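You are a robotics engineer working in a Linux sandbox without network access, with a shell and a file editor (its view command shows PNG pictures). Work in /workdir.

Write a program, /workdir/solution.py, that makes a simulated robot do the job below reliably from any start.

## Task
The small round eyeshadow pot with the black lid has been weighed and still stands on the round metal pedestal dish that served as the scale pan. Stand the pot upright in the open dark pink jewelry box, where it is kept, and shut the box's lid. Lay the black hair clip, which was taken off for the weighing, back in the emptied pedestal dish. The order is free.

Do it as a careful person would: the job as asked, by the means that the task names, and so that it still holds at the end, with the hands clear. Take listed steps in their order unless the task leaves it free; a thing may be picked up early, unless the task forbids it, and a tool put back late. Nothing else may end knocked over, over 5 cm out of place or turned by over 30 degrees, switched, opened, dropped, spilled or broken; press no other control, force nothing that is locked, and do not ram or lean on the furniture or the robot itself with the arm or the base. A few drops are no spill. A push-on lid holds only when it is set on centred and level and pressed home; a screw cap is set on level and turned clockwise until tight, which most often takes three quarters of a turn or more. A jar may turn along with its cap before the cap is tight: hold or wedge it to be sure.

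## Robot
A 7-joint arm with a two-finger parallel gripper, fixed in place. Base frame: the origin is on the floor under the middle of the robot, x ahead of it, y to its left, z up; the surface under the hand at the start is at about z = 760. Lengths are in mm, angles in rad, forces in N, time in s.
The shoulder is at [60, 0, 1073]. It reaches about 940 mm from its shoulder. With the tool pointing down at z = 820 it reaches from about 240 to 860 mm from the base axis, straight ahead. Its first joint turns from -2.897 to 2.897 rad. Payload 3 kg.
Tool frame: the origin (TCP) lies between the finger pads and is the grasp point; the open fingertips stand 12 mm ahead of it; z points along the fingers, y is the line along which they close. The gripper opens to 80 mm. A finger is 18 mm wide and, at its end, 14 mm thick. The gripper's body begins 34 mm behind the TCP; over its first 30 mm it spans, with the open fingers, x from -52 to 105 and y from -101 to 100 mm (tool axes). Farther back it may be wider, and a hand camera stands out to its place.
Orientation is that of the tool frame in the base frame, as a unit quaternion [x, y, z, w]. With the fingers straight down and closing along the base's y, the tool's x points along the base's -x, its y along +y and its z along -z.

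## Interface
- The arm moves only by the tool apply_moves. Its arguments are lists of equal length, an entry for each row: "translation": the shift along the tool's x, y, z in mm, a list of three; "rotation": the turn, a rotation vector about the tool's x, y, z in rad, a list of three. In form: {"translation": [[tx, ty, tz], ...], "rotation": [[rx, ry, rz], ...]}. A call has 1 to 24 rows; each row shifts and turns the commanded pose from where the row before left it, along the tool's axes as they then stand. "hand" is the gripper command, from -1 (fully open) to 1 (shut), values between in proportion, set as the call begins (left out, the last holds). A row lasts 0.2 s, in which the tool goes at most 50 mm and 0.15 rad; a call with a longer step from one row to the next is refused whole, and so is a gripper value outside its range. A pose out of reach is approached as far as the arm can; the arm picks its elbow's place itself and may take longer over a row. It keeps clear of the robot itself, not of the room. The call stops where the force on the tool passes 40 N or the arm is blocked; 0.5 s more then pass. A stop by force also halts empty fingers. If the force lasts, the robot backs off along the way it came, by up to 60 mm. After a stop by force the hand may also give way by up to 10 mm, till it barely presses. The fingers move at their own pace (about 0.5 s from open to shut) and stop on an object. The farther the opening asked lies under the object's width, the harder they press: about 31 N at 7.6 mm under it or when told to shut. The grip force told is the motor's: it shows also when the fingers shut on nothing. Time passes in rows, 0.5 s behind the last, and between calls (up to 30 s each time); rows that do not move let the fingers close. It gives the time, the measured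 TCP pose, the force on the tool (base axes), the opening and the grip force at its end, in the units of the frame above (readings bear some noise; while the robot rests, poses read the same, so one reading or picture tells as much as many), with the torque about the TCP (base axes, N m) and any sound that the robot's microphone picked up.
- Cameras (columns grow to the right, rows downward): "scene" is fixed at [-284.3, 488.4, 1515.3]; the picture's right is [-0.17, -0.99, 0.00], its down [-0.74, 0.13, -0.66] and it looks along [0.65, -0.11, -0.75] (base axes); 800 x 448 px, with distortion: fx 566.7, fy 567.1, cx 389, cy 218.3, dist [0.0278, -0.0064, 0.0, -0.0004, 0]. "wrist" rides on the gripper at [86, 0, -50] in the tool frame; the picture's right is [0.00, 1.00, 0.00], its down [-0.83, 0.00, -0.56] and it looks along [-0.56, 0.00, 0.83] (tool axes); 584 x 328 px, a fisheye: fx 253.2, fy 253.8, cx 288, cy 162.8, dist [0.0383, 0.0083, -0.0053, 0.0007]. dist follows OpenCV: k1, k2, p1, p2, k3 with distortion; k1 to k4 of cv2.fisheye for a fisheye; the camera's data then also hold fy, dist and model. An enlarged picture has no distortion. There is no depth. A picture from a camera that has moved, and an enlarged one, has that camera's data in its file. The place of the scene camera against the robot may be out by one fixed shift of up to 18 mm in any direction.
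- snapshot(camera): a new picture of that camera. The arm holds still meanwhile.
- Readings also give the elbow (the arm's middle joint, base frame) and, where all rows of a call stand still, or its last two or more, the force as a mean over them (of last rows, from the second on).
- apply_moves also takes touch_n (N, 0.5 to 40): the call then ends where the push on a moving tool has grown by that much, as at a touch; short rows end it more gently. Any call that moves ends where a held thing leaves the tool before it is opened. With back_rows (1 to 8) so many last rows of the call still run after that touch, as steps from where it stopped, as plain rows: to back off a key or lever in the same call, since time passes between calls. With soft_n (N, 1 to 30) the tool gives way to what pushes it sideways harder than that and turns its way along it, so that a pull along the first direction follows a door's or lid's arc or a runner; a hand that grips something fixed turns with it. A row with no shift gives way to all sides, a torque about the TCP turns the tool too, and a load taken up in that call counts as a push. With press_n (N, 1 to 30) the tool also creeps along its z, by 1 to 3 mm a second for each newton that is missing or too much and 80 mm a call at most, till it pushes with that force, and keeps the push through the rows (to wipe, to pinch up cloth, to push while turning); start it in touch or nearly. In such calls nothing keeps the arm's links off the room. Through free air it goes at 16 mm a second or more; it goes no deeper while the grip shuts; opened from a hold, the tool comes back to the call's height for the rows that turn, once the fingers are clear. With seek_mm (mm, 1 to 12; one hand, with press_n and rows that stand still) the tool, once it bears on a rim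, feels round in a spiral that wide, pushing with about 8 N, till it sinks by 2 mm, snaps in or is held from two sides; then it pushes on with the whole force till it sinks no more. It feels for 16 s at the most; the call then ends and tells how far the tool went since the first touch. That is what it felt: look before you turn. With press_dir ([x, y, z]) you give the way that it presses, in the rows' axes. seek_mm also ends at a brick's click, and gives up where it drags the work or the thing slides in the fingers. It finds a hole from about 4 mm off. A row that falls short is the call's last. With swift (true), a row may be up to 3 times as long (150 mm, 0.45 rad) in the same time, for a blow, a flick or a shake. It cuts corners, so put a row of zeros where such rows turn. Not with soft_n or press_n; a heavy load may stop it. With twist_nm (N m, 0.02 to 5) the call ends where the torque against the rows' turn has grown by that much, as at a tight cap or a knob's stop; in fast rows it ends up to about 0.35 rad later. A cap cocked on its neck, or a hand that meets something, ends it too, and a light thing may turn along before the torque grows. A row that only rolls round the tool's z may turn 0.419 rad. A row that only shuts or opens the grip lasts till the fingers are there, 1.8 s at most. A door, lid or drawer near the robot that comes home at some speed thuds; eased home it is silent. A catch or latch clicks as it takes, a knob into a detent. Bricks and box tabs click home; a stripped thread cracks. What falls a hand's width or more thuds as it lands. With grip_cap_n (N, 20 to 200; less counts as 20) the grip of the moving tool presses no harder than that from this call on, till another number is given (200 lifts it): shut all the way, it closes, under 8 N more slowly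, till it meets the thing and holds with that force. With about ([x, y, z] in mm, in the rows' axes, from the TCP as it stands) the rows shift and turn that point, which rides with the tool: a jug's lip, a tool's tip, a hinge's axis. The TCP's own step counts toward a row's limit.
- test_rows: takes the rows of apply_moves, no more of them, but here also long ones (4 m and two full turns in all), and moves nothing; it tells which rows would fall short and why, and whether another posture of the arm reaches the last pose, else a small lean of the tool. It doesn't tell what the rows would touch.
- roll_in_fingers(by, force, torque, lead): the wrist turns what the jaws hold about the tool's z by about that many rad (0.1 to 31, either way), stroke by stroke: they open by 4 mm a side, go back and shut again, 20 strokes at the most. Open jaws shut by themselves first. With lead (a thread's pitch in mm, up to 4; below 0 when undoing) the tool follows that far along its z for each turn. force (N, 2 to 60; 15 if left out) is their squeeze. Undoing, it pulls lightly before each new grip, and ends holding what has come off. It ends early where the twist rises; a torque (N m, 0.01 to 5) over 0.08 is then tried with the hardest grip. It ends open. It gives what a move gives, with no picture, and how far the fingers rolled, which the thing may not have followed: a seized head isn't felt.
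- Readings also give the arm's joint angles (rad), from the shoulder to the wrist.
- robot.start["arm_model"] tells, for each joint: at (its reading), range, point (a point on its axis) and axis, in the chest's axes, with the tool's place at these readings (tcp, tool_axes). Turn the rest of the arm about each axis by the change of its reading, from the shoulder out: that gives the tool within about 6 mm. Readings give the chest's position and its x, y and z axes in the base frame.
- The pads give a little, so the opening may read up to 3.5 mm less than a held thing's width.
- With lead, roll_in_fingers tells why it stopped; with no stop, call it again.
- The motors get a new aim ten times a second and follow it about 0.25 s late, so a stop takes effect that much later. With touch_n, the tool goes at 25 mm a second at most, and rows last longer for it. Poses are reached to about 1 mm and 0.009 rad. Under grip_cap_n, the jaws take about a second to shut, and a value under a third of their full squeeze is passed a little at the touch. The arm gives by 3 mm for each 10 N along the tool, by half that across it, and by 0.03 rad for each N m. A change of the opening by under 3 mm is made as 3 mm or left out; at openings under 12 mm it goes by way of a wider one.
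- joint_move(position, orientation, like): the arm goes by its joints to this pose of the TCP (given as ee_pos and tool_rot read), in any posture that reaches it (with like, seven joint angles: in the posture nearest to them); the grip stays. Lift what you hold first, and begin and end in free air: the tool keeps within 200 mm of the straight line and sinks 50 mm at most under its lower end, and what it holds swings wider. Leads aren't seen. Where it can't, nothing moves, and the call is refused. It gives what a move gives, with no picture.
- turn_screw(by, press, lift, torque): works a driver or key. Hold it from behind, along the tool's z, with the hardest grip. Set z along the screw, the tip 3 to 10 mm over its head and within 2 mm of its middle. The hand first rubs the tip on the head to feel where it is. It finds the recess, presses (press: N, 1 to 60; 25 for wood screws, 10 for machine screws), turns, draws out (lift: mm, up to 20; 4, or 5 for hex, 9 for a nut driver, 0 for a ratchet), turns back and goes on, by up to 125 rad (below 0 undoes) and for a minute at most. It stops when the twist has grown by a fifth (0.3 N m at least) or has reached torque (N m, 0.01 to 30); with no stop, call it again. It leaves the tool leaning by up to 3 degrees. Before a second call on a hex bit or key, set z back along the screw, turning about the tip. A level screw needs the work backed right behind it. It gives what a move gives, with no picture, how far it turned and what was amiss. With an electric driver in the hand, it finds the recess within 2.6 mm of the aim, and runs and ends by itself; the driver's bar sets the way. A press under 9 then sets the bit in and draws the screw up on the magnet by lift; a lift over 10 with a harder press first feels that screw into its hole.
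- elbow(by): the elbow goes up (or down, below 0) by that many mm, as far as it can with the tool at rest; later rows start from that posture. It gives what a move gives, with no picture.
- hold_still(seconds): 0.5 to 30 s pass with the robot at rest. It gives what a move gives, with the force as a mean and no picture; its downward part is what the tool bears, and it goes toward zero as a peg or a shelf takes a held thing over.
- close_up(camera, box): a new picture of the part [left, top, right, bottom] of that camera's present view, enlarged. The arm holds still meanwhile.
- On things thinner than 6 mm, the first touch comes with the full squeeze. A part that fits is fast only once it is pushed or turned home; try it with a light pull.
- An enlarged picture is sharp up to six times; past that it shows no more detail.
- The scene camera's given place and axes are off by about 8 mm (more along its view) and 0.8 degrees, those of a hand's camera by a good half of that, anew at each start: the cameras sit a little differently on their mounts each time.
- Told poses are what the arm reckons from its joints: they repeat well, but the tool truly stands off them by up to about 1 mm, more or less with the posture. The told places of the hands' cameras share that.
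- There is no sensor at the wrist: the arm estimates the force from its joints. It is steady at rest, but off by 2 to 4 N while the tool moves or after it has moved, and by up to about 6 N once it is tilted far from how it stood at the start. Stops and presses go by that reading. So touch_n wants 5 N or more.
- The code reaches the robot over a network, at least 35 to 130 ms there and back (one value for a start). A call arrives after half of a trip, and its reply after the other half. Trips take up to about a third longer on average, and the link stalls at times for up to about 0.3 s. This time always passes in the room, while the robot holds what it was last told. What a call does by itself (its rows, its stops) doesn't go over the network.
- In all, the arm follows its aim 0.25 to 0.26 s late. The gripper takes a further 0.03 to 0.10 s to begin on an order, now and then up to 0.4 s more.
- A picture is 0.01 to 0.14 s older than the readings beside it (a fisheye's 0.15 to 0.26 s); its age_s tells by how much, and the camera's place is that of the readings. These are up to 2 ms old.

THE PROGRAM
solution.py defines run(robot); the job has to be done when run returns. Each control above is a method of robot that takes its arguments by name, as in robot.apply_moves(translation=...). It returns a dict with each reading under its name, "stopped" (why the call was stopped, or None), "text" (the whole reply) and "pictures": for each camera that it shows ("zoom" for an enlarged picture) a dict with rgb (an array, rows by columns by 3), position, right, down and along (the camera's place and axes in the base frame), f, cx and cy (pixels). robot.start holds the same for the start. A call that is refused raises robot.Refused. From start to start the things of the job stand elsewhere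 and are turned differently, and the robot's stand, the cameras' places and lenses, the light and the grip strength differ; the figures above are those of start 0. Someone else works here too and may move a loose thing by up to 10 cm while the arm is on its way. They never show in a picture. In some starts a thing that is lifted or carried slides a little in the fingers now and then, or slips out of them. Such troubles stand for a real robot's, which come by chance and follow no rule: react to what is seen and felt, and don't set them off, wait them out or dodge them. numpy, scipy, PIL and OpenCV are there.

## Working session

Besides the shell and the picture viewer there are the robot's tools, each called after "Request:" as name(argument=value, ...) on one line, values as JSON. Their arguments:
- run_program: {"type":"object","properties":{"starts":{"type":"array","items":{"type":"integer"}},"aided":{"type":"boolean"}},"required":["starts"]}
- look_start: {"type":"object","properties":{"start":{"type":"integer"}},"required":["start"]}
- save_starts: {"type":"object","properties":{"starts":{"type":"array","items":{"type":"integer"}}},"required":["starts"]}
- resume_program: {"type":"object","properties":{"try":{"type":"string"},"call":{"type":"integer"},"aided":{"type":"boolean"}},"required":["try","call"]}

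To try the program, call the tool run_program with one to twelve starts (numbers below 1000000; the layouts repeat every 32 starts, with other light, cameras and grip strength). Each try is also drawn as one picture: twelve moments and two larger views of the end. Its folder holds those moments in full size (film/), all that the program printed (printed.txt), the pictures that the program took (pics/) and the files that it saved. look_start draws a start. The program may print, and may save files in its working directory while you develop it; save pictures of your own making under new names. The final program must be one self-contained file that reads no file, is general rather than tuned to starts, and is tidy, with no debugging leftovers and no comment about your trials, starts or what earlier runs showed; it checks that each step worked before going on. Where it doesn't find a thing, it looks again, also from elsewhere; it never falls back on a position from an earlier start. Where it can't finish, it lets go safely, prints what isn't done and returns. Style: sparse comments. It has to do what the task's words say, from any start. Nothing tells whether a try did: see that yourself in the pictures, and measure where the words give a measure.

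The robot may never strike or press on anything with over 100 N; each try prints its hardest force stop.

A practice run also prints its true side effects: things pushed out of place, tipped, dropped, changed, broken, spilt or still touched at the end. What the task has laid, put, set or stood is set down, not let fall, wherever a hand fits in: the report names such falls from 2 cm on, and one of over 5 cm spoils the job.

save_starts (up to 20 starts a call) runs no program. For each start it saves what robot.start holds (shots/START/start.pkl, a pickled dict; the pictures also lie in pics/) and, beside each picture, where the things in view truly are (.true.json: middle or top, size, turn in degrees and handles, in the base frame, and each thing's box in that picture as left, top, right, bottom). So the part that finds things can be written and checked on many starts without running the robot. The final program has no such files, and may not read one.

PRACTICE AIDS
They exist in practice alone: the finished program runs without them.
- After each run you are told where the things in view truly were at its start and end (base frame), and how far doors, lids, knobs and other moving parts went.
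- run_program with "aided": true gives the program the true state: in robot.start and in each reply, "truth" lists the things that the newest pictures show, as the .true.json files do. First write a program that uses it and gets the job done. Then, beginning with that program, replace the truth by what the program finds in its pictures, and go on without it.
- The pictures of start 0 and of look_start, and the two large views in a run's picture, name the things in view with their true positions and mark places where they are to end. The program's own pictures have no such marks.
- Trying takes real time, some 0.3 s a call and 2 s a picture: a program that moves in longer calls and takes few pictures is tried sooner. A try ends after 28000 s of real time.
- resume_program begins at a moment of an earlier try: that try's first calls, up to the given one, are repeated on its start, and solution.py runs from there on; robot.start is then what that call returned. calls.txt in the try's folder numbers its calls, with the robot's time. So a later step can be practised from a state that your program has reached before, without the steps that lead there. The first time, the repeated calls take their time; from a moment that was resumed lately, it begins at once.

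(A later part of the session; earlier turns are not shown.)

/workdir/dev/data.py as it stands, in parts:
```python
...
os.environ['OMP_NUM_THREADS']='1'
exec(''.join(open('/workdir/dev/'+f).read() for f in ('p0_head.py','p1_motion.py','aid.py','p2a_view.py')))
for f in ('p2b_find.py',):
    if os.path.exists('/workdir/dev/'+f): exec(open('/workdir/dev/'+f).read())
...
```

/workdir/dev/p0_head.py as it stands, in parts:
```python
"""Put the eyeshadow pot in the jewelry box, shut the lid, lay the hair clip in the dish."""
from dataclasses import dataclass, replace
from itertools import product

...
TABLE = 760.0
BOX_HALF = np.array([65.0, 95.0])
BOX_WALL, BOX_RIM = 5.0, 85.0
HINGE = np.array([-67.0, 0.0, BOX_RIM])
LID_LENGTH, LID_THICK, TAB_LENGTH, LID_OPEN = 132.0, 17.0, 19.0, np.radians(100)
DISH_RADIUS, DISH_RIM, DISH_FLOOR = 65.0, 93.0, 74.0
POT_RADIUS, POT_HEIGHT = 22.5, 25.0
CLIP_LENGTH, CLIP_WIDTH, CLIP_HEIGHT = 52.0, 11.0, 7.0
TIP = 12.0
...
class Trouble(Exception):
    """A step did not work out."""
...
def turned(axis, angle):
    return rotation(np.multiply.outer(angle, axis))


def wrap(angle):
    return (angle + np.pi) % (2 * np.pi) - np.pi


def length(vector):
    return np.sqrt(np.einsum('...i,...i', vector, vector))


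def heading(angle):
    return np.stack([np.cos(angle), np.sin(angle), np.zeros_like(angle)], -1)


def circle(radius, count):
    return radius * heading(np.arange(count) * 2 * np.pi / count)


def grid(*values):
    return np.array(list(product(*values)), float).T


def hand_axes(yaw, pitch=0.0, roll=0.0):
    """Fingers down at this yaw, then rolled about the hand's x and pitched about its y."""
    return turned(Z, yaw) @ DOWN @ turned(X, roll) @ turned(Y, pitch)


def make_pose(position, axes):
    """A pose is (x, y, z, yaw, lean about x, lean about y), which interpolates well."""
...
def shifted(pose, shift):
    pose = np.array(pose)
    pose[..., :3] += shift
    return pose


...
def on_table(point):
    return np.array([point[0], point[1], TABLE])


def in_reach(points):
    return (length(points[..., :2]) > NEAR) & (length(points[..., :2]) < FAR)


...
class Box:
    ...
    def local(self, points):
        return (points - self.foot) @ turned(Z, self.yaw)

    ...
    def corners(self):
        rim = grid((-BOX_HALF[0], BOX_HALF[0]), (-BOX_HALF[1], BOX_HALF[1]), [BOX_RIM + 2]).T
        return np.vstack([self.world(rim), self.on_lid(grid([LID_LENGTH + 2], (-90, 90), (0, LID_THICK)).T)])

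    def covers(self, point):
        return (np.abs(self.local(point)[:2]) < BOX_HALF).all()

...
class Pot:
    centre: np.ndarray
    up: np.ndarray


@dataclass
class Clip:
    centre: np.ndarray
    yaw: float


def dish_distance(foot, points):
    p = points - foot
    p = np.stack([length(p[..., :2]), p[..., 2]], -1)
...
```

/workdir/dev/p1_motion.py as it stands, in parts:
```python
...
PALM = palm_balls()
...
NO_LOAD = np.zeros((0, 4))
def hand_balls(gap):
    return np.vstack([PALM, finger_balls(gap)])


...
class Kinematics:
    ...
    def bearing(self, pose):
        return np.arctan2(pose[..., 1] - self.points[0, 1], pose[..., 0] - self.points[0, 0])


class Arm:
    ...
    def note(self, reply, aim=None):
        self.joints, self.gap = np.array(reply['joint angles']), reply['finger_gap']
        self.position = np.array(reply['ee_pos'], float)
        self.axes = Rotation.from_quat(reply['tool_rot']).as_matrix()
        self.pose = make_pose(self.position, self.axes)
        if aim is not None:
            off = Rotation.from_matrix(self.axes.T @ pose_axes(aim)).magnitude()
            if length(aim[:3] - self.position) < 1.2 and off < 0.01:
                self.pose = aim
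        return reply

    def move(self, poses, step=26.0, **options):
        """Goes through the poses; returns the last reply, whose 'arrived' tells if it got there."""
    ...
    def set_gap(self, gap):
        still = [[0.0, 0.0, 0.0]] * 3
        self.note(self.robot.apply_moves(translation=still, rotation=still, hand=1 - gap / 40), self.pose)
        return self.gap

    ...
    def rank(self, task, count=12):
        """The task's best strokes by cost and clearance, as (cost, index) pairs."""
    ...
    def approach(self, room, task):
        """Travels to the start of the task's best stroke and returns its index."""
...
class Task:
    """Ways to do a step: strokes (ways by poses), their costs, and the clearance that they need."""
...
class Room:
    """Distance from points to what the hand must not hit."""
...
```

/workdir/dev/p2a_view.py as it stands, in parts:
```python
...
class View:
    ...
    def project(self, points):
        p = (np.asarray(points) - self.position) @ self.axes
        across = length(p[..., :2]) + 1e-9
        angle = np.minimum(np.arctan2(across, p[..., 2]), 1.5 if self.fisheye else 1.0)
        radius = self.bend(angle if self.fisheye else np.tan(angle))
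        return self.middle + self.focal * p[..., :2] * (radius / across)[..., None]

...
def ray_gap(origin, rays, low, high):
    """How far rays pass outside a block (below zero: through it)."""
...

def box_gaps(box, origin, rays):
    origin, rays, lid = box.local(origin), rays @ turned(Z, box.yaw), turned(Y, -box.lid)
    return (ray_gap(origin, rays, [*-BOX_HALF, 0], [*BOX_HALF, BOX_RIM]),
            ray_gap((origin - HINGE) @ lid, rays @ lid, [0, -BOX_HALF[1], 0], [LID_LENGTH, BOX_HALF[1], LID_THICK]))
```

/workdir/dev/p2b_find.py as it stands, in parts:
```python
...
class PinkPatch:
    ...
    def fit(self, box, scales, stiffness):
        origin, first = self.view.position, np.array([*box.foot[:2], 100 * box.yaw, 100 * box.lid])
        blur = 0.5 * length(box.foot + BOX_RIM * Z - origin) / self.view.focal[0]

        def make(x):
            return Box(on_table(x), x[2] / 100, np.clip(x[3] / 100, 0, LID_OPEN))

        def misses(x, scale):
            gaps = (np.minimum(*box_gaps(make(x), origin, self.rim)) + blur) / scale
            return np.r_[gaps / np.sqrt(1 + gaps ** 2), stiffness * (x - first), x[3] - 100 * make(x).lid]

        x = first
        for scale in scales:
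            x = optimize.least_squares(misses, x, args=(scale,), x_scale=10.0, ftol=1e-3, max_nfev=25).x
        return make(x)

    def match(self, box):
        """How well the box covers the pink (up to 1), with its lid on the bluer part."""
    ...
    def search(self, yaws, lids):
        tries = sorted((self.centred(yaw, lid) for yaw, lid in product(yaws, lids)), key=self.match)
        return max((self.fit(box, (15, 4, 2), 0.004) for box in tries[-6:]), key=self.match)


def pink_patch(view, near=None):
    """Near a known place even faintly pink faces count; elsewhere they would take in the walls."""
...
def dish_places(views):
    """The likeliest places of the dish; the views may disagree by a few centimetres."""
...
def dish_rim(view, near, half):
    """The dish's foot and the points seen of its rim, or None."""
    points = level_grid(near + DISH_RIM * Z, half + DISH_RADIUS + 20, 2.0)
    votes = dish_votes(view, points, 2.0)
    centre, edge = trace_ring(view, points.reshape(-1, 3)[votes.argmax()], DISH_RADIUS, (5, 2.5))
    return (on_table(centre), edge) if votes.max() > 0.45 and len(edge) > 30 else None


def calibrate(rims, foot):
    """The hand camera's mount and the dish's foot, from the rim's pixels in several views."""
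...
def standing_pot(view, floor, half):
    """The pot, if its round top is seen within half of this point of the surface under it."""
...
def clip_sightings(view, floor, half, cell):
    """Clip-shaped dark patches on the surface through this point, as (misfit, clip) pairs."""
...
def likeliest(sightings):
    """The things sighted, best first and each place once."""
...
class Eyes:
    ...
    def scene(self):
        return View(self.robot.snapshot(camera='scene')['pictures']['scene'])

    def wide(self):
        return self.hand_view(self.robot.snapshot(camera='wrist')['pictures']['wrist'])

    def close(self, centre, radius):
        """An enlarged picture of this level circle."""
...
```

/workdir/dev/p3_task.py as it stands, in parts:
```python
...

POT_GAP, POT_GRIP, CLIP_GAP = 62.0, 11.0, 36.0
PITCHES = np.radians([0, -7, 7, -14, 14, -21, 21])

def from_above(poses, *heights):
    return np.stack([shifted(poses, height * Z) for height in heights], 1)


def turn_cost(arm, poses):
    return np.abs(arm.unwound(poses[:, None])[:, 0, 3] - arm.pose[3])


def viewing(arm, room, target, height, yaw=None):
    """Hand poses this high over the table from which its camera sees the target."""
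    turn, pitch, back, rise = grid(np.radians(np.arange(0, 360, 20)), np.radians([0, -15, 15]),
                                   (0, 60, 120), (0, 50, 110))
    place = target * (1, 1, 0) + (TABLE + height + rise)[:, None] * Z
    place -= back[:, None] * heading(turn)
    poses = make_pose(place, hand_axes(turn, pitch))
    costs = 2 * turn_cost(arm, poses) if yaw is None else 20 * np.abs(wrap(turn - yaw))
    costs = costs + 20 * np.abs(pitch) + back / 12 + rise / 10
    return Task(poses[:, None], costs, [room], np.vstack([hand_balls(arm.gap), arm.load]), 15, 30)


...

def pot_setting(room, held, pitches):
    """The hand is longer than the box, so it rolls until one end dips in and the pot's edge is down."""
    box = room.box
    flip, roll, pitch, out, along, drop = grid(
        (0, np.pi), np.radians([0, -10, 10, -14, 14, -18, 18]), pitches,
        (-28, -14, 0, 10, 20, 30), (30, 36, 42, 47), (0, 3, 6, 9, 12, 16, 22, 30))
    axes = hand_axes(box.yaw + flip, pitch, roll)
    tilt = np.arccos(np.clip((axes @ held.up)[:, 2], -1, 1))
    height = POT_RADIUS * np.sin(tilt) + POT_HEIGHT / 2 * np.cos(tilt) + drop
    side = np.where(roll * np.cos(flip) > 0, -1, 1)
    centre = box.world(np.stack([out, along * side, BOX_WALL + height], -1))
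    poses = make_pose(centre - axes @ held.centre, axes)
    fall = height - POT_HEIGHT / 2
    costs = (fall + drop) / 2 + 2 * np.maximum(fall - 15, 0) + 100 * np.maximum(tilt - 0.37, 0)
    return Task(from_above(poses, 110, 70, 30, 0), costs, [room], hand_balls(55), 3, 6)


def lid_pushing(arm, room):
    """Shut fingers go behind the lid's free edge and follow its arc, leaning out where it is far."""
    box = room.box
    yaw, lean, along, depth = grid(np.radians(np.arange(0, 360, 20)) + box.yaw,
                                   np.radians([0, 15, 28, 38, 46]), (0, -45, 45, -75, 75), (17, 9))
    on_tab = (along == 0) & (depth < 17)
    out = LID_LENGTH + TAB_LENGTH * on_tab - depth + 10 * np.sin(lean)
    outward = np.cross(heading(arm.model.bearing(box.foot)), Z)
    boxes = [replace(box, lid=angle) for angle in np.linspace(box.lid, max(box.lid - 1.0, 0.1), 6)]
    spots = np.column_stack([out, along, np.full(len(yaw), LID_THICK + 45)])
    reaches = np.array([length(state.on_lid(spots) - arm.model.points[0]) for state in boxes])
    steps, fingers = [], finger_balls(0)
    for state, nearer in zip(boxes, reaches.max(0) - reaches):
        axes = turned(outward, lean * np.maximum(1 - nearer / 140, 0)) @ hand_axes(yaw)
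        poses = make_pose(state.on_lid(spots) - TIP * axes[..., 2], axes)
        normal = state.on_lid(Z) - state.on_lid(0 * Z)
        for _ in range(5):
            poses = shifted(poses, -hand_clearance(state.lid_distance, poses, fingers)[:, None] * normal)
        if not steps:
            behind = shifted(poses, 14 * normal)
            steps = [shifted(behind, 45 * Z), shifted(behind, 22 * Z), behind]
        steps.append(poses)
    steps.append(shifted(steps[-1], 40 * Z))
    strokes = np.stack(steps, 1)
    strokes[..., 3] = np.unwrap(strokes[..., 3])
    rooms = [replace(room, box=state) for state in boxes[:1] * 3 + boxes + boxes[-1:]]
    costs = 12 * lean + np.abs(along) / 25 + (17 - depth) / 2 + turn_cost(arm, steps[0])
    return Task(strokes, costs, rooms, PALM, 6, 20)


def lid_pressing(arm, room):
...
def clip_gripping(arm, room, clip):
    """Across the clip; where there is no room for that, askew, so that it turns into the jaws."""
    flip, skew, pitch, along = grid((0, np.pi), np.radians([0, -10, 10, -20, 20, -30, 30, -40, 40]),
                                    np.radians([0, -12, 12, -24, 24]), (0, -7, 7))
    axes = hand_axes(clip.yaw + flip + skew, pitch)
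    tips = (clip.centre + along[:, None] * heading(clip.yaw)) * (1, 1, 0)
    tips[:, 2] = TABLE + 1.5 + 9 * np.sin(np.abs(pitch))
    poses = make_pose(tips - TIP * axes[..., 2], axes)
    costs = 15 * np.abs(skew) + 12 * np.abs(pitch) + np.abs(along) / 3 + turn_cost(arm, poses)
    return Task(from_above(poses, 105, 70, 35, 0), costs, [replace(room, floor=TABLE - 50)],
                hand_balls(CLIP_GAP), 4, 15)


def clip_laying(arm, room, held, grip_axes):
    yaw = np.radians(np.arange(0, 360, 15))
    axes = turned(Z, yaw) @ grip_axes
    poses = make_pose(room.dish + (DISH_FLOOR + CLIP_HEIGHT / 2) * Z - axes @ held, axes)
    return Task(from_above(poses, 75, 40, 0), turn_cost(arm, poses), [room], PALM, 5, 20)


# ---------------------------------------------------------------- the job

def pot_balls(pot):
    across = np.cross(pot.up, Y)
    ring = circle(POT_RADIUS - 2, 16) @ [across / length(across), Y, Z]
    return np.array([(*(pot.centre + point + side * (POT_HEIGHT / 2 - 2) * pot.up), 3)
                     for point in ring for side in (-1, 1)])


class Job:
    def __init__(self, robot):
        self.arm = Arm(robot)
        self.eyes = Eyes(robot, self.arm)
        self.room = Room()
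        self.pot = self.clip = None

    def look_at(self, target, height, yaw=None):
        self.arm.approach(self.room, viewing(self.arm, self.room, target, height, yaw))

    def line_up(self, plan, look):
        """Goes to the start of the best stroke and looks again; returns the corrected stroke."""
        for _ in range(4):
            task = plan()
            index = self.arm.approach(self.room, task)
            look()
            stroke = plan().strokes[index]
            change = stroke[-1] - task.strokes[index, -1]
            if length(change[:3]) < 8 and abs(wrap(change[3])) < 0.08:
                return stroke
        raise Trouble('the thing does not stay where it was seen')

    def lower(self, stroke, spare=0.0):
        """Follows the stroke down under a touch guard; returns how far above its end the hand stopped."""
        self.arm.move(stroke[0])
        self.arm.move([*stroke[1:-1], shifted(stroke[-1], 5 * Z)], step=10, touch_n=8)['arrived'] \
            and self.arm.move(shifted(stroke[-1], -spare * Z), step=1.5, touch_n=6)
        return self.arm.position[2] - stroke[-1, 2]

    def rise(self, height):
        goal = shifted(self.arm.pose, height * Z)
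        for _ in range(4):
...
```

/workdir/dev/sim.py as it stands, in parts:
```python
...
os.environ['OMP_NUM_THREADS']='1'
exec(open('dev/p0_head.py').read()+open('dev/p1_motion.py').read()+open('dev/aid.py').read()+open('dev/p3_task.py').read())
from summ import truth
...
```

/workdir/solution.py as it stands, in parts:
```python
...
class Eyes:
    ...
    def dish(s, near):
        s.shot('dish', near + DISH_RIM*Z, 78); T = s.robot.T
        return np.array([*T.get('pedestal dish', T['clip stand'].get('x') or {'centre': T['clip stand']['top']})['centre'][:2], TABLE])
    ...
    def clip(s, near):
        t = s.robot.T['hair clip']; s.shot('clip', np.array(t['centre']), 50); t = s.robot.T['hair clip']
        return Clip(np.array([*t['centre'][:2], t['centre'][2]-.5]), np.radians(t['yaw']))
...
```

```bash
cd /workdir/dev && python3 - <<'E'
s=open('p2a_view.py').read()
a=s.index("def box_gaps")
s=s[:a]+'''def box_gaps(box, origin, rays):
    """How far rays pass outside the body and the lid, whose rounded edges make them look smaller."""
    origin, rays, lid = box.local(origin), rays @ turned(Z, box.yaw), turned(Y, -box.lid)
    body, slab = np.array([*BOX_HALF, BOX_RIM]) - 1.5, np.array([LID_LENGTH, BOX_HALF[1], LID_THICK - 2])
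    return (ray_gap(origin, rays, body * (-1, -1, 0), body),
            ray_gap((origin - HINGE) @ lid, rays @ lid, [1, -BOX_HALF[1], 1.5], slab))


'''
open('p2a_view.py','w').write(s)
s=open('p2b_find.py').read().replace("blur = 0.5 * length(box.foot","blur = 0.3 * length(box.foot")
open('p2b_find.py','w').write(s)

s=open('old_p3_task.py').read()
s=s[:s.index("# ---------------------------------------------------------------- the job")]
a=s.index("def viewing"); b=s.index("def pot_setting")
s=s[:a]+'''def viewing(arm, room, target, watch, height, yaw=None):
    """Hand poses about this high over the table from which its camera sees the watched points."""
    turn, pitch, back, rise = grid(np.radians(np.arange(0, 360, 20)), np.radians([0, -15, 15]),
                                   (0, 60, 120), (0, 50, 110))
    place = on_table(target) + (height + rise)[:, None] * Z - back[:, None] * heading(turn)
    poses = make_pose(place, hand_axes(turn, pitch))
    costs = 2 * turn_cost(arm, poses) if yaw is None else 10 * np.abs(wrap(turn - yaw))
    costs += 20 * np.abs(pitch) + back / 30 + rise / 10 + np.maximum(length(place[:, :2]) - 700, 0) / 15
    return Task(poses[:, None], costs, [room], np.vstack([hand_balls(arm.gap), arm.load]), 15, 30, watch)


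def pot_hold(axes):
    """Where an upright pot sits in the hand when it is taken with these hand axes."""
    inverse = np.swapaxes(axes, -1, -2)
    return Pot(inverse @ Z * (POT_GRIP - TIP - POT_HEIGHT / 2), inverse @ Z)


def pot_gripping(arm, room, pot, pitch_costs):
    yaw, which = grid(np.radians(np.arange(0, 360, 10)), range(len(PITCHES)))
    pitch = PITCHES[which.astype(int)]
    poses = make_pose(pot.centre + (POT_HEIGHT / 2 + TIP - POT_GRIP) * Z, hand_axes(yaw, pitch))
    costs = pitch_costs[which.astype(int)] + turn_cost(arm, poses)
    return Task(from_above(poses, 75, 50, 25, 0), costs, [room], hand_balls(POT_GAP), 2.5, 8, pot.top())


'''+s[b:]
s=s.replace("return Task(strokes, costs, rooms, PALM, 6, 20)","return Task(strokes, costs, rooms, PALM, 6, 20)")
s=s.replace("hand_balls(CLIP_GAP), 4, 15)","hand_balls(CLIP_GAP), 4, 15, clip.outline())")
s=s.replace("return Task(from_above(poses, 75, 40, 0), turn_cost(arm, poses), [room], PALM, 5, 20)","return Task(from_above(poses, 85, 40, 0), turn_cost(arm, poses), [room], PALM, 5, 20, dish_ring(room.dish))")
s=s.replace("tips[:, 2] = TABLE + 1.5 + 9 * np.sin(np.abs(pitch))","tips[:, 2] = clip.centre[2] - CLIP_HEIGHT / 2 + 1.5 + 9 * np.sin(np.abs(pitch))")
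s+='''# ---------------------------------------------------------------- the job

SIGHT = 275.0
# Turn about the robot, distance from it, and the camera's heading from straight outward.
LOOKOUTS = ((0, 400, 0), (0, 600, 1.6), (0, 600, -1.6), (-0.45, 450, 0), (0.45, 450, 0),
            (0.3, 660, 3.1), (-0.3, 660, 3.1), (-0.9, 450, 0), (0.9, 450, 0))


class Job:
    def __init__(self, robot):
        self.arm = Arm(robot)
        self.eyes = Eyes(robot, self.arm)
        self.room = Room()
        self.ahead = self.arm.model.bearing(self.arm.pose)
        self.pot = self.clip = self.held = self.taken_at = None
        self.just_laid = self.latched = False

    # Moving

    def look_at(self, target, watch, height=SIGHT, yaw=None):
        self.arm.approach(self.room, viewing(self.arm, self.room, target, watch, height, yaw))

    def line_up(self, plan, look):
        """Goes to the start of the best stroke and looks again; returns the corrected stroke."""
        for _ in range(4):
            task = plan()
            index = self.arm.approach(self.room, task)
            look()
            stroke = plan().strokes[index]
            change = stroke[-1] - task.strokes[index, -1]
            if length(change[:3]) < 6 and abs(wrap(change[3])) < 0.08:
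                return stroke
        raise Trouble('the thing does not stay where it was seen')

    def lower(self, stroke, spare=0.0):
        """Follows the stroke down till a touch; returns how far above its end the hand stopped."""
        if self.arm.move([*stroke[:-1], shifted(stroke[-1], 5 * Z)], step=10, touch_n=8)['arrived']:
            self.arm.move(shifted(stroke[-1], -spare * Z), step=1.5, touch_n=6)
        return self.arm.position[2] - stroke[-1, 2]

    def rise_to(self, z):
        for _ in range(3):
            left = z - self.arm.pose[2]
            if left > 3:
                self.arm.move([shifted(self.arm.pose, height * Z) for height in (min(left, 4), left)], step=12)

    def grasp(self, stroke, low, high):
        """Goes down, shuts the fingers and tells whether they hold something of this width."""
        if self.lower(stroke) > 3.5:
            raise Trouble('the hand met something on its way down')
        opening, self.taken_at = self.arm.gap, stroke
        if not low < self.arm.set_gap(0) < high:
            self.arm.set_gap(opening)
            raise Trouble('the fingers did not close on the thing')
        self.just_laid, self.grip = False, self.arm.gap

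    def check_hold(self):
        if self.held is not None and self.arm.gap < 0.6 * self.grip:
            self.held, self.arm.load = None, NO_LOAD
            raise Trouble('the thing slipped out of the fingers')

    def release(self, gap, stroke):
        self.check_hold()
        self.arm.set_gap(gap)
        self.held, self.arm.load, self.just_laid = None, NO_LOAD, True
        self.rise_to(stroke[0, 2])

    # Looking

    def outlooks(self):
        """Pictures from where the hand is, then from other places."""
        yield [self.eyes.scene(), self.eyes.wide()]
        for turn, distance, yaw in LOOKOUTS:
            try:
                self.look_at(distance * heading(self.ahead + turn), None, SIGHT + 60, self.ahead + turn + yaw)
            except Trouble:
                self.check_hold()
                continue
            yield [self.eyes.wide()]

    def box_from(self, view, near=None):
        """Takes the box's state from this picture if it shows that well."""
        patch, last = pink_patch(view, near), self.room.box
        if patch is None:
            return False
        if last is None or last.lid > 1.5:
            box = patch.search(np.radians(np.arange(0, 360, 15)), [LID_OPEN])
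        else:
            box = patch.search(last.yaw + np.radians([-40, -20, 0, 20, 40]), [0.04, 0.8, 1.3, LID_OPEN])
        if patch.match(box) < (0.6 if near is None else 0.8) or not in_reach(box.foot):
            return False
        self.room.box = box
        return True

    def measure_box(self):
        for turn in (None, 1.6, 1.6):
            box = self.room.box
            self.look_at(box.foot, box.corners(), SIGHT + 15, turn and self.arm.pose[3] + turn)
            if self.box_from(self.eyes.wide(), box.foot) and length(self.room.box.foot - box.foot) < 40:
                return True
        return False

    def find_box(self):
        if self.room.box is not None and self.measure_box():
            return
        for views in self.outlooks():
            if any(self.box_from(view) for view in views) and self.measure_box():
                return
        raise Trouble('the box is not in sight')

    def check_box(self):
        """From close by the box is only partly seen, so it is measured anew if it seems to have moved."""
        known = self.room.box
        patch = pink_patch(self.eyes.wide(), known.foot)
        if patch is not None:
            seen = patch.fit(known, (8, 2), 0.05)
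            if patch.match(seen) > 0.75 and length(seen.corners() - known.corners()).max() < 10:
                return
        self.rise_to(TABLE + 200)
        self.find_box()

    def see_dish(self):
        """Looks from where the hand is; returns the picture and the rim's pixels."""
        view = self.eyes.close(self.room.dish + DISH_RIM * Z, DISH_RADIUS + 25)
        seen = dish_rim(view, self.room.dish, 25)
        if seen is None:
            view = self.eyes.wide()
            seen = dish_rim(view, self.room.dish, 120)
        if seen is None:
            raise Trouble('the dish is not where it was')
        self.room.dish = seen[0]
        return view, view.project(seen[1])

    def view_dish(self, yaw=None):
        self.look_at(self.room.dish, dish_ring(self.room.dish), SIGHT, yaw)
        return self.see_dish()

    def find_dish(self):
        known = [] if self.room.dish is None else [self.room.dish]
        for self.room.dish in chain(known, (place for views in self.outlooks() for place in dish_places(views))):
            try:
                return self.view_dish()
            except Trouble:
                self.check_hold()
        self.room.dish = known[0] if known else None
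        raise Trouble('the dish is not in sight')

    def see_pot(self):
        floor = self.pot.centre - POT_HEIGHT / 2 * Z
        pot = standing_pot(self.eyes.close(self.pot.centre, 55), floor, 28)
        if pot is None:
            raise Trouble('the pot is not where it was')
        self.pot = pot

    def pot_in_dish(self):
        view, _ = self.find_dish()
        return standing_pot(view, self.room.dish + DISH_FLOOR * Z, 30)

    def pot_in_box(self):
        floor = self.room.box.foot + BOX_WALL * Z
        if self.just_laid:
            pot = standing_pot(self.eyes.close(self.pot.centre, 55), self.pot.centre * (1, 1, 0) + floor[2] * Z, 28)
            self.find_box()
            if pot is not None and self.room.box.covers(pot.centre):
                return pot
        self.find_box()
        floor = self.room.box.foot + BOX_WALL * Z
        pot = standing_pot(self.eyes.close(floor, 125), floor, 85)
        return pot if pot is not None and self.room.box.covers(pot.centre) else None

    def find_pot(self):
        for place in (self.pot_in_box, self.pot_in_dish)[::1 if self.just_laid else -1]:
            pot = place()
            if pot is not None:
                self.pot = pot
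                return
        raise Trouble('the pot is not in sight')

    def see_clip(self):
        floor = self.clip.centre - CLIP_HEIGHT / 2 * Z
        seen = likeliest(clip_sightings(self.eyes.close(self.clip.centre, 55), floor, 60, 0.6))
        if not seen:
            raise Trouble('the clip is not where it was')
        turn = wrap(2 * (seen[0].yaw - self.clip.yaw)) / 2
        self.clip = Clip(seen[0].centre, self.clip.yaw + turn)

    def clip_places(self):
        if self.clip is not None:
            view, _ = self.find_dish()
            yield from likeliest(clip_sightings(view, self.room.dish + DISH_FLOOR * Z, 70, 0.6))[:1]
        lid = self.room.box.foot + (BOX_RIM + LID_THICK) * Z
        for views in self.outlooks():
            sightings = []
            for view in views:
                sightings += clip_sightings(view, TABLE * Z + 500 * heading(self.ahead), 560, 1.5)
                sightings += [pair for pair in clip_sightings(view, lid, 130, 1.5)
                              if self.latched and self.room.box.covers(pair[1].centre)]
            yield from [clip for clip in likeliest(sightings) if self.room(clip.centre) > 0][:2]

    def find_clip(self):
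        for self.clip in self.clip_places():
            try:
                self.look_at(self.clip.centre, self.clip.outline(), self.clip.centre[2] - TABLE + 170)
                return self.see_clip()
            except Trouble:
                continue
        raise Trouble('the clip is not in sight')

    # The steps; each tells whether its aim is met, and is called again if not.

    def survey(self):
        if self.room.box is None:
            self.find_box()
        self.find_dish()
        outward = self.arm.model.bearing(self.room.dish)
        rims = [self.view_dish(outward + turn) for turn in (-1.3, 0.2, 1.7)]
        self.eyes.mount, self.room.dish = calibrate(rims, self.room.dish)
        self.find_box()
        self.ahead = self.arm.model.bearing((self.room.box.foot + self.room.dish) / 2)
        return True

    def take_pot(self):
        arm = self.arm
        pitch_costs = np.full(len(PITCHES), 200.0)
        for i, pitch in enumerate(PITCHES):
            best = arm.rank(pot_setting(self.room, pot_hold(hand_axes(0.0, pitch)), [pitch]), count=1)
            pitch_costs[i] = best[0][0] if best else 200.0
            if pitch_costs.min() < 10:
                break
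        arm.set_gap(POT_GAP)
        self.grasp(self.line_up(lambda: pot_gripping(arm, self.room, self.pot, pitch_costs), self.see_pot), 40, 49)
        self.held = Pot((self.pot.centre - arm.position) @ arm.axes, self.pot.up @ arm.axes)
        arm.load = self.held.balls()
        self.rise_to(arm.pose[2] + 45)

    def stow_pot(self):
        if self.held is None:
            self.find_pot()
            if self.room.box.covers(self.pot.centre):
                return True
            self.take_pot()
        else:
            self.find_box()
        self.check_hold()
        pitches = np.arctan2(self.held.up[0], -self.held.up[2]) + np.radians([0, -6, 6])
        stroke = self.line_up(lambda: pot_setting(self.room, self.held, pitches), self.check_box)
        self.check_hold()
        if self.lower(stroke) > 9:
            raise Trouble('the hand met something on its way into the box')
        self.pot = Pot(self.arm.position + self.arm.axes @ self.held.centre, Z)
        self.release(55, stroke)
        return False

    def shut_lid(self):
        arm = self.arm
        arm.set_gap(0)
        self.find_box()
        if self.room.box.lid > 0.2:
            stroke = self.line_up(lambda: lid_pushing(arm, self.room), self.check_box)
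            if not arm.move(stroke[:3], step=10, touch_n=8)['arrived']:
                raise Trouble('the hand met something behind the lid')
            self.room.box = replace(self.room.box, lid=1.2)
            arm.move(stroke[3:], step=8, touch_n=25)
            self.rise_to(stroke[2, 2] + 30)
            return False
        stroke = self.line_up(lambda: lid_pressing(arm, self.room), self.check_box)
        if self.lower(stroke, 4) > 12:
            raise Trouble('the hand met something above the lid')
        reply = arm.reply
        for _ in range(12):
            if 'click' in reply['text'] or reply['ft_force'][2] > 32:
                break
            reply = arm.move(shifted(arm.pose, -2.5 * Z))
        self.latched = 'click' in reply['text']
        if not self.latched:
            self.rise_to(stroke[1, 2])
            self.latched = abs(self.lower(stroke[1:], 4)) < 2.2
        self.rise_to(stroke[0, 2])
        return self.latched

    def lay_clip(self):
        arm = self.arm
        if self.held is None:
            self.find_clip()
            if self.just_laid and length(self.clip.centre - self.room.dish - DISH_FLOOR * Z) < 30:
                return True
            arm.set_gap(CLIP_GAP)
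            self.grasp(self.line_up(lambda: clip_gripping(arm, self.room, self.clip), self.see_clip), 4, 16)
            self.held, self.held_axes = (self.clip.centre - arm.position) @ arm.axes, arm.axes
            arm.load = np.array([(*(self.held + x * X), 7) for x in range(-24, 25, 8)], float)
            self.rise_to(arm.pose[2] + 40)
        else:
            self.find_dish()
        self.check_hold()
        stroke = self.line_up(lambda: clip_laying(arm, self.room, self.held, self.held_axes), self.see_dish)
        self.check_hold()
        if not -3.5 < self.lower(stroke, 4) < 10:
            raise Trouble("the clip did not meet the dish's floor")
        self.release(26, stroke)
        return False

    def attempt(self, step, tries=8):
        for _ in range(tries):
            try:
                if step():
                    return True
            except (Trouble, self.arm.robot.Refused) as trouble:
                print(f'{step.__name__}: {trouble}')
                self.rise_to(TABLE + 170)
                with suppress(Trouble):
                    self.check_hold()
        self.put_back()
        return False

    def put_back(self):
        """Sets a thing that is still held down where it was taken."""
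        if self.held is not None:
            with suppress(Trouble):
                self.arm.approach(self.room, Task(self.taken_at[None], np.zeros(1), [self.room], PALM, 0, 1))
            self.lower(np.array([self.arm.pose, shifted(self.arm.pose, (TABLE + TIP - self.arm.pose[2]) * Z)]))
            self.arm.set_gap(self.arm.gap + 14)
            self.held, self.arm.load = None, NO_LOAD


def run(robot):
    job = Job(robot)
    found = job.attempt(job.survey, 3)
    stowed = found and job.attempt(job.stow_pot)
    shut = stowed and job.attempt(job.shut_lid)
    laid = stowed and job.attempt(job.lay_clip)
    job.rise_to(TABLE + 220)
    for done, what in ((stowed, 'the pot is not in the box'), (shut, "the box's lid is not shut"),
                       (laid, 'the clip is not in the dish')):
        if not done:
            print(f'Not done: {what}.')
'''
open('p3_task.py','w').write(s)

s=open('p0_head.py').read()
s=s.replace("from dataclasses import dataclass, replace\nfrom itertools import product","from contextlib import suppress\nfrom dataclasses import dataclass, replace\nfrom itertools import chain, product")
s=s.replace('''    centre: np.ndarray
    up: np.ndarray
''','''    centre: np.ndarray
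    up: np.ndarray

    def top(self):
        return self.centre + POT_HEIGHT / 2 * Z + circle(POT_RADIUS, 6)

    def balls(self):
        across = np.cross(self.up, Y)
        ring = circle(POT_RADIUS - 2, 16) @ [across / length(across), Y, Z]
        return np.array([(*(self.centre + point + side * (POT_HEIGHT / 2 - 2) * self.up), 3)
                         for point in ring for side in (-1, 1)])
''')
s=s.replace('''    centre: np.ndarray
    yaw: float

''','''    centre: np.ndarray
    yaw: float

    def outline(self):
        return self.centre + grid((-32, 0, 32), (-9, 9), [2]).T @ turned(Z, self.yaw).T


def dish_ring(foot):
    return foot + (DISH_RIM + 2) * Z + circle(DISH_RADIUS + 2, 8)

''')
open('p0_head.py','w').write(s)
s=open('p1_motion.py').read()
s=s.replace("        self.joints, self.gap = np.array(reply['joint angles']), reply['finger_gap']","        self.reply, self.joints, self.gap = reply, np.array(reply['joint angles']), reply['finger_gap']")
open('p1_motion.py','w').write(s)
E
cat > spy.py <<'E'


# ======== development hooks
import pickle, time
class Spy:
    def __init__(s, robot):
        s._r = robot; s.start = robot.start; s.Refused = robot.Refused; s.T = {}; s.n = 0; s.t = 0; s.see(robot.start)
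    def see(s, r):
        s.t = r.get('t', s.t)
        for t in r.get('truth', []):
            o = s.T.get(t['name'])
            if t['name'] == 'hair clip':
                arm = [x for x in r['truth'] if x['name'] == 'black hair clip arm']
                ref = arm[0] if arm else o
                if ref is None or length(np.subtract(t['centre'], ref['centre'])) > (30 if arm else 110): continue
            s.T[t['name']] = t
        for l in r['text'].split('\n'):
            if l.startswith(('heard', 'out of')) or (l.startswith('stopped') and 'touch' not in l): LOG(f'call {s.n}', l[:110])
    def __getattr__(s, k):
        def f(**a):
            r = getattr(s._r, k)(**a); s.n += 1; s.see(r); return r
        return f
def LOG(*a):
    with open('log.txt', 'a') as f: print(*a, file=f)
def traced(cls, name, show):
    old = getattr(cls, name)
    def new(self, *a, **k):
        try: r = old(self, *a, **k)
        except Trouble as e:
            LOG(f'[{SPY.n} t{SPY.t:.0f}] {name} TROUBLE {e}'); raise
        with np.printoptions(precision=1, suppress=True, linewidth=200): LOG(f'[{SPY.n} t{SPY.t:.0f}] {name}', show(self, r))
        return r
    new.__name__ = name; setattr(cls, name, new)
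def boxs(j, r): b = j.room.box; return b and f'{r} {b.foot[:2]} {np.degrees(b.yaw):.1f} lid {np.degrees(b.lid):.0f}'
for n in ('box_from', 'check_box'): traced(Job, n, boxs)
traced(Job, 'see_dish', lambda j, r: f'{j.room.dish[:2]} {len(r[1])}')
traced(Job, 'survey', lambda j, r: f'{j.room.dish[:2]} {j.eyes.mount[:3]} {np.degrees(j.eyes.mount[3:])}')
for n in ('see_pot', 'find_pot'): traced(Job, n, lambda j, r: j.pot)
traced(Job, 'see_clip', lambda j, r: f'{j.clip.centre} {np.degrees(j.clip.yaw):.0f}')
traced(Job, 'lower', lambda j, r: f'short {r:.1f} at {j.arm.position} {np.degrees(j.arm.pose[3:])} gap {j.arm.gap} f {j.arm.reply["ft_force"]}')
traced(Job, 'grasp', lambda j, r: j.arm.gap)
for n in ('stow_pot', 'shut_lid', 'lay_clip'): traced(Job, n, lambda j, r: r)
_hv = Eyes.hand_view
def hand_view(self, picture):
    pickle.dump(dict(pics=[picture], T=dict(SPY.T), pos=self.arm.position, axes=self.arm.axes, gap=self.arm.gap, load=self.arm.load, mount=self.mount), open(f'w{SPY.n:03d}.pkl', 'wb'))
    return _hv(self, picture)
Eyes.hand_view = hand_view
_run = run
def run(robot):
    global SPY
    SPY = Spy(robot); t = time.process_time(); _run(SPY); LOG('cpu', time.process_time() - t, 'calls', SPY.n)
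E
cat > build.sh <<'E'
cd /workdir/dev; cat p0_head.py p1_motion.py p2a_view.py p2b_find.py p3_task.py > ../solution.py
[ "$1" = spy ] && cat spy.py >> ../solution.py
[ -n "$2" ] && cat $2 >> ../solution.py
python3 -m py_compile ../solution.py; rm -rf ../__pycache__
E
bash build.sh spy; wc -l ../solution.py
```

```text
1300 ../solution.py
```

Request:
run_program(starts=[9])

```text
start 9: the program ran to its end; ended at 134 s after 75 calls; force stops 0; side effects: none; picture: runs/016_start9/film.png
truly, at the start (base frame, mm): eyeshadow pot middle [573.0, 40.0, 844.0], turned -90.0 degrees; case top [448.0, 412.0, 765.0], turned -95.0 degrees; jewelry box lid middle [534.0, 405.0, 910.0], turned to 100.0 degrees (shut 0.0, open 100.0); hair clip middle [457.0, 201.0, 764.0], turned 114.0 degrees; clip stand top [573.0, 40.0, 834.0], turned -90.0 degrees; jewelry box middle [445.0, 412.0, 802.0], turned -95.0 degrees; black hair clip arm middle [457.0, 201.0, 766.0], turned to -0.0 degrees (shut 0.0, open 24.0)
truly, at the end (base frame, mm): jewelry box lid middle [448.0, 412.0, 854.0], turned to -0.0 degrees (shut 0.0, open 100.0); hair clip middle [574.0, 41.0, 838.0], turned 159.0 degrees; clip stand top [573.0, 40.0, 834.0], turned -90.0 degrees; black hair clip arm middle [574.0, 40.0, 840.0], turned to -0.0 degrees (shut 0.0, open 24.0); pedestal dish middle [573.0, 40.0, 807.0], turned -90.0 degrees; bangle middle [793.0, 170.0, 765.0], turned -90.0 degrees; mirror head middle [878.0, -116.0, 1088.0], turned to -0.0 degrees (shut 0.0, open 180.0); mirror light knob middle [812.0, -121.0, 790.0], turned to 0.0 degrees (shut 0.0, open 120.0); makeup mirror middle [878.0, -116.0, 929.0], turned -90.0 degrees; paper tissue middle [767.0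, -217.0, 762.0], its own corners [[709.0, -152.0, 762.0], [681.0, -241.0, 760.0], [824.0, -286.0, 760.0], [852.0, -190.0, 760.0]], 100% lying open; swatch card middle [665.0, -310.0, 760.0], turned -84.0 degrees; jewelry box middle [445.0, 412.0, 802.0], turned -95.0 degrees
truly, parts that move: jewelry box lid turns from 0 (shut) to 100 (open) degrees: 100 at the start, -0 to 100 on the way, -0 at the end; black hair clip arm turns from 0 (shut) to 24 (open) degrees: -0 at the start, -0 to -0 on the way, -0 at the end; mirror head turns from 0 (shut) to 180 (open) degrees: -0 at the start, -0 to -0 on the way, -0 at the end; mirror light knob turns from 0 (shut) to 120 (open) degrees: 0 at the start, 0 to 0 on the way, 0 at the end; gold hair clip arm turns from 0 (shut) to 24 (open) degrees: -0 at the start, -0 to -0 on the way, -0 at the end
```

```bash
cd /workdir && cat runs/016_start9/printed.txt; cut -c1-170 runs/016_start9/log.txt
```

```text
[2 t0] box_from True [452.1 399. ] 176.0 lid 100
[4 t3] box_from True [449.6 409.7] 175.9 lid 100
[8 t8] see_dish [574.7  38.3] 65
[10 t12] see_dish [571.   38.6] 61
[12 t16] see_dish [575.4  38.7] 68
[14 t19] see_dish [575.  43.] 71
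[16 t23] box_from True [448.  413.5] 175.9 lid 100
[16 t23] survey [572.9  40.7] [ 2.  -1.1 -1.2] [0.1 0.1 0. ]
[18 t28] see_dish [572.8  40.6] 69
[18 t28] find_pot Pot(centre=array([572. ,  41.4, 846.5]), up=array([0., 0., 1.]))
[21 t32] see_pot Pot(centre=array([572.8,  40.6, 846.5]), up=array([0., 0., 1.]))
[23 t37] lower short 0.7 at [572.8  40.7 860.7] [120.   0.   0.] gap 61.9 f [-0.6, 0.7, 1.3]
[24 t38] grasp 43.8
[27 t46] check_box None [448.  413.5] 175.9 lid 100
[29 t53] lower short 0.3 at [435.9 376.6 797.6] [ -4.1 -17.9   1.4] gap 43.8 f [-0.4, 1.0, 0.9]
[31 t57] stow_pot False
[34 t60] box_from True [448.3 412.2] 175.7 lid 100
[34 t60] find_pot Pot(centre=array([433.8, 366.8, 777.5]), up=array([0., 0., 1.]))
[34 t60] stow_pot True
[37 t63] box_from True [448.1 412.4] 175.8 lid 100
[39 t67] check_box None [448.1 412.4] 175.8 lid 100
[42 t79] shut_lid False
[45 t82] box_from True [447.8 412.6] 175.9 lid 1
[47 t85] check_box None [447.8 412.6] 175.9 lid 1
call 49 stopped in row 4: the force on the tool changed by as much as was asked; the commanded pose now lies on the ro
[49 t90] lower short 4.7 at [401.1 416.3 878.7] [-3.8  0.1  0.2] gap 0.0 f [-0.6, -0.3, 2.3]
call 52 heard: click
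[54 t96] shut_lid True
[58 t100] see_clip [457.3 200.8 763.5] 114
[61 t106] see_clip [457.4 201.7 763.5] 114
[63 t112] lower short 0.1 at [457.3 200.7 773.6] [114.2   0.    0. ] gap 36.0 f [-0.7, -0.1, 0.9]
[64 t114] grasp 10.0
[67 t120] see_dish [573.7  40.5] 60
call 69 stopped in row 8: the force on the tool changed by as much as was asked; the commanded pose now lies on the ro
[69 t126] lower short -0.2 at [574.2  40.5 847.4] [159.4  -0.2  -0.5] gap 10.0 f [-0.3, 0.1, 1.8]
[71 t130] lay_clip False
[73 t132] see_dish [572.4  40.7] 68
[75 t134] see_clip [573.4  41.2 837.5] 160
[75 t134] lay_clip True
cpu 9.932000831 calls 75
```

View /workdir/runs/016_start9/film.png

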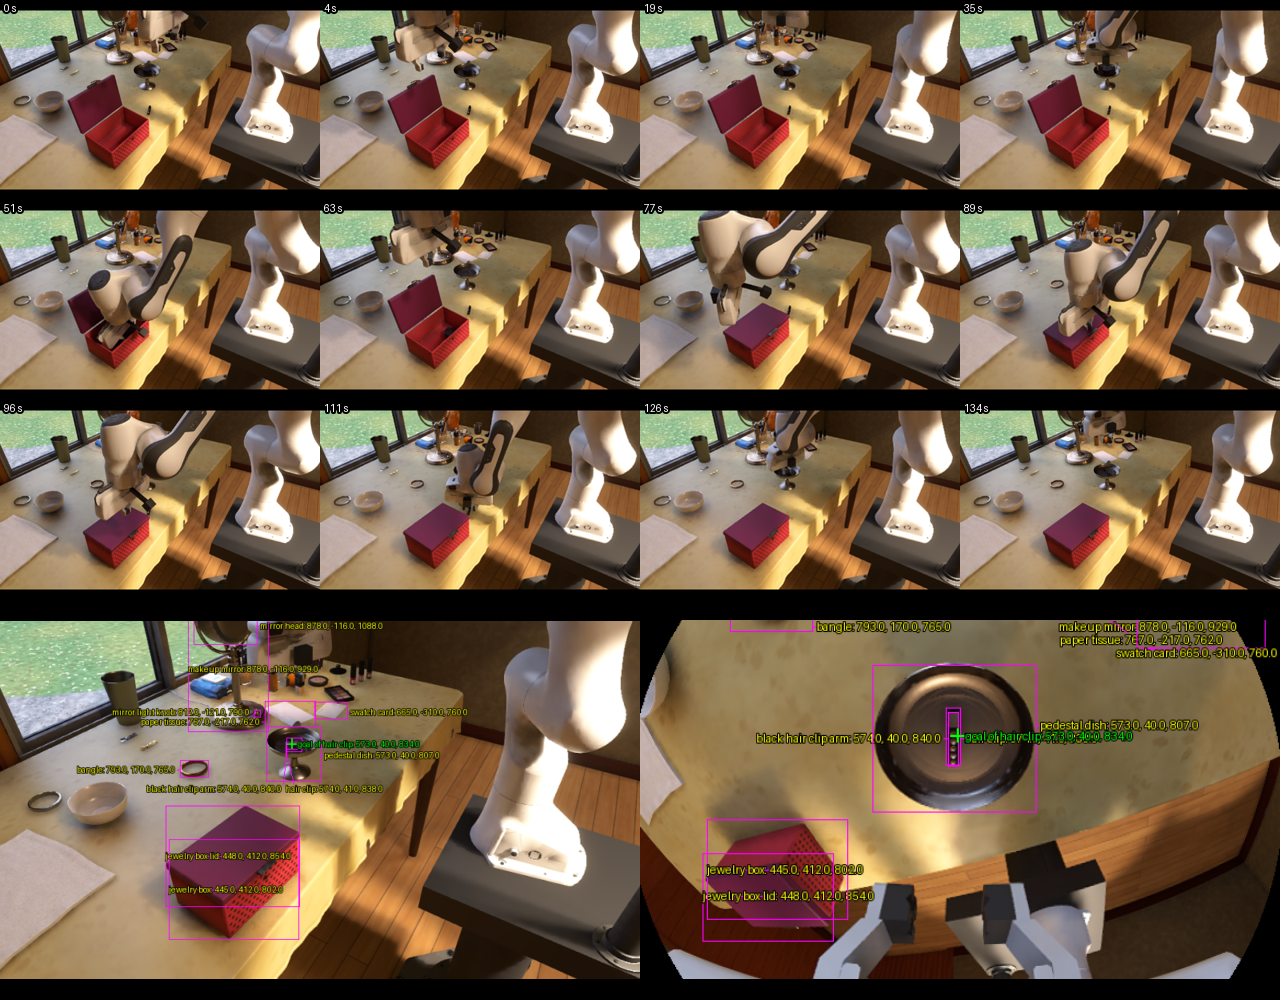

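```bash
cd /workdir/dev && python3 - <<'E'
s=open('p3_task.py').read()
a=s.index("def pot_hold"); b=s.index("def pot_setting")
s=s[:a]+'''def upright_pitch(up):
    """The hand's pitch at which a pot with this axis (in the hand's axes) stands upright."""
    return np.arctan2(up[..., 0], -up[..., 2])


def pitches_for_box(arm, room):
    """The cost of standing the pot in the box, for each pitch at which it may be taken."""
    costs = {}
    for pitch in np.radians([0, -7, 7, -14, 14, -21, 21]):
        up = Z @ hand_axes(0.0, pitch)
        best = arm.rank(pot_setting(room, Pot(-up * (POT_GRIP + POT_HEIGHT / 2), up), [pitch]), count=1)
        costs[pitch] = best[0][0] if best else 200.0
        if costs[pitch] < 10:
            break
    return costs


def pot_gripping(arm, room, pot, pitch_costs):
    """By its top if it lies flat, else across its middle; a tipped pot so that the hand can right it."""
    yaws = np.radians(np.arange(0, 360, 10)) if pot.flat else np.arctan2(pot.up[1], pot.up[0]) + np.array([0, np.pi])
    rolls = np.radians([0, -12, 12, -18, 18] if room.box.covers(pot.centre) else [0])
    yaw, pitch, roll = grid(yaws, pitch_costs, rolls)
    axes = hand_axes(yaw, pitch, roll)
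    poses = make_pose(pot.centre + pot.flat * (POT_HEIGHT / 2 + POT_GRIP) * Z, axes)
    needed = upright_pitch(pot.up @ axes)
    costs = np.array([pitch_costs[key] for key in pitch]) + 20 * np.abs(roll) + turn_cost(arm, poses)
    costs += 40 * np.abs(needed - np.clip(needed, *TURNING[[0, -1]]))
    return Task(from_above(poses, 75, 50, 25, 0), costs, [room], hand_balls(POT_GAP), 2.5, 8, pot.top())


def pot_righting(arm, room, held, spot):
    """Sets the pot on the table, turned as far toward upright as the hand can."""
    yaw, pitch = grid(np.radians(np.arange(0, 360, 15)), TURNING)
    axes = hand_axes(yaw, pitch)
    tilt, height = held.stance(axes)
    poses = make_pose(spot + height[:, None] * Z - axes @ held.centre, axes)
    return Task(from_above(poses, 60, 30, 0), 60 * tilt + turn_cost(arm, poses), [room], hand_balls(POT_GAP), 2, 6)


'''+s[b:]
s=s.replace('''    tilt = np.arccos(np.clip((axes @ held.up)[:, 2], -1, 1))
    height = POT_RADIUS * np.sin(tilt) + POT_HEIGHT / 2 * np.cos(tilt) + drop
''','''    tilt, height = held.stance(axes)
    height += drop
''')
s=s.replace("POT_GAP, POT_GRIP, CLIP_GAP = 62.0, 11.0, 36.0\nPITCHES = np.radians([0, -7, 7, -14, 14, -21, 21])","POT_GAP, CLIP_GAP = 62.0, 36.0\n# The grasp point stands this far above the pot's top, so that the fingers hold its lid.\nPOT_GRIP = 1.0\nTURNING = np.radians(np.arange(-30, 51, 5))")
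a=s.index("    def take_pot"); b=s.index("        arm.set_gap(POT_GAP)")
s=s[:a]+'''    def take_pot(self):
        arm = self.arm
        pitch_costs = pitches_for_box(arm, self.room) if self.pot.up[2] > 0.9 else dict.fromkeys(TURNING, 0.0)
'''+s[b:]
s=s.replace("pitches = np.arctan2(self.held.up[0], -self.held.up[2]) + np.radians([0, -6, 6])","pitches = upright_pitch(self.held.up) + np.radians([0, -6, 6])")
open('p3_task.py','w').write(s)
s=open('p0_head.py').read()
s=s.replace('''    def top(self):
        return self.centre + POT_HEIGHT / 2 * Z + circle(POT_RADIUS, 6)
''','''    @property
    def flat(self):
        return abs(self.up[2]) > 0.7

    def top(self):
        return self.centre + POT_HEIGHT / 2 * Z + circle(POT_RADIUS, 6)

    def stance(self, axes):
        """The tilt of a pot that is held with these hand axes, and its middle's height over its lowest point."""
        tilt = np.arccos(np.clip((axes @ self.up)[..., 2], -1, 1))
        return tilt, POT_RADIUS * np.sin(tilt) + POT_HEIGHT / 2 * np.abs(np.cos(tilt))
''')
s=s.replace('''        across = np.cross(self.up, Y)
        ring = circle(POT_RADIUS - 2, 16) @ [across / length(across), Y, Z]''','''        across = np.cross(self.up, Y)
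        ring = circle(POT_RADIUS - 2, 16) @ np.array([across / length(across), Y, Z])''')
open('p0_head.py','w').write(s)
E
cat > x_flip.py <<'E'
def true_pot(j):
    j.eyes.wide(); T = SPY.T; p = T['eyeshadow pot']; c = np.array(p['centre'], float); l = np.array(T['eyeshadow pot lid']['centre'], float)
    up = (l - c) / length(l - c)
    if p['tilt'] < 20: up = Z
    elif p['tilt'] > 160: up = -Z
    else: up[2] = 0; up /= length(up)
    LOG('TRUE', p, T['eyeshadow pot lid']['centre']); return Pot(c + 2 * up, up)
def photos(j, c):
    a = j.arm.model.bearing(c)
    for yaw, h in ((-1.2, 275), (0.3, 190), (1.6, 190)):
        j.look_at(c, c + circle(30, 6) + 10 * Z, max(h, c[2] - TABLE + h - 60), a + yaw); j.eyes.close(c, 55)
    LOG('photos', SPY.n)
def put(j, spot, drop=0):
    t = pot_righting(j.arm, j.room, j.held, spot + drop * Z); s = t.strokes[j.arm.approach(j.room, t)]
    j.lower(s, 1); j.release(POT_GAP, s)
def run(robot):
    global SPY
    SPY = Spy(robot); j = Job(SPY); j.survey(); j.find_pot(); j.take_pot()
    spot = np.array([600., 230, 760]); j.see_pot = lambda: None
    put(j, spot); photos(j, spot); p = true_pot(j)
    j.pot = Pot(p.centre, -Z); j.take_pot(); put(j, spot); photos(j, spot); p = true_pot(j)
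    j.pot = Pot(p.centre, -p.up); j.take_pot(); put(j, spot); photos(j, spot); p = true_pot(j)
    j.pot = Pot(p.centre, Z); j.take_pot(); d = j.room.dish + DISH_FLOOR * Z; put(j, d + [8, 5, 0]); photos(j, d); p = true_pot(j)
    j.pot = Pot(p.centre, -Z); j.take_pot(); put(j, d, 3); photos(j, d); p = true_pot(j)
E
bash build.sh spy x_flip.py
```

```text
(no output)
```

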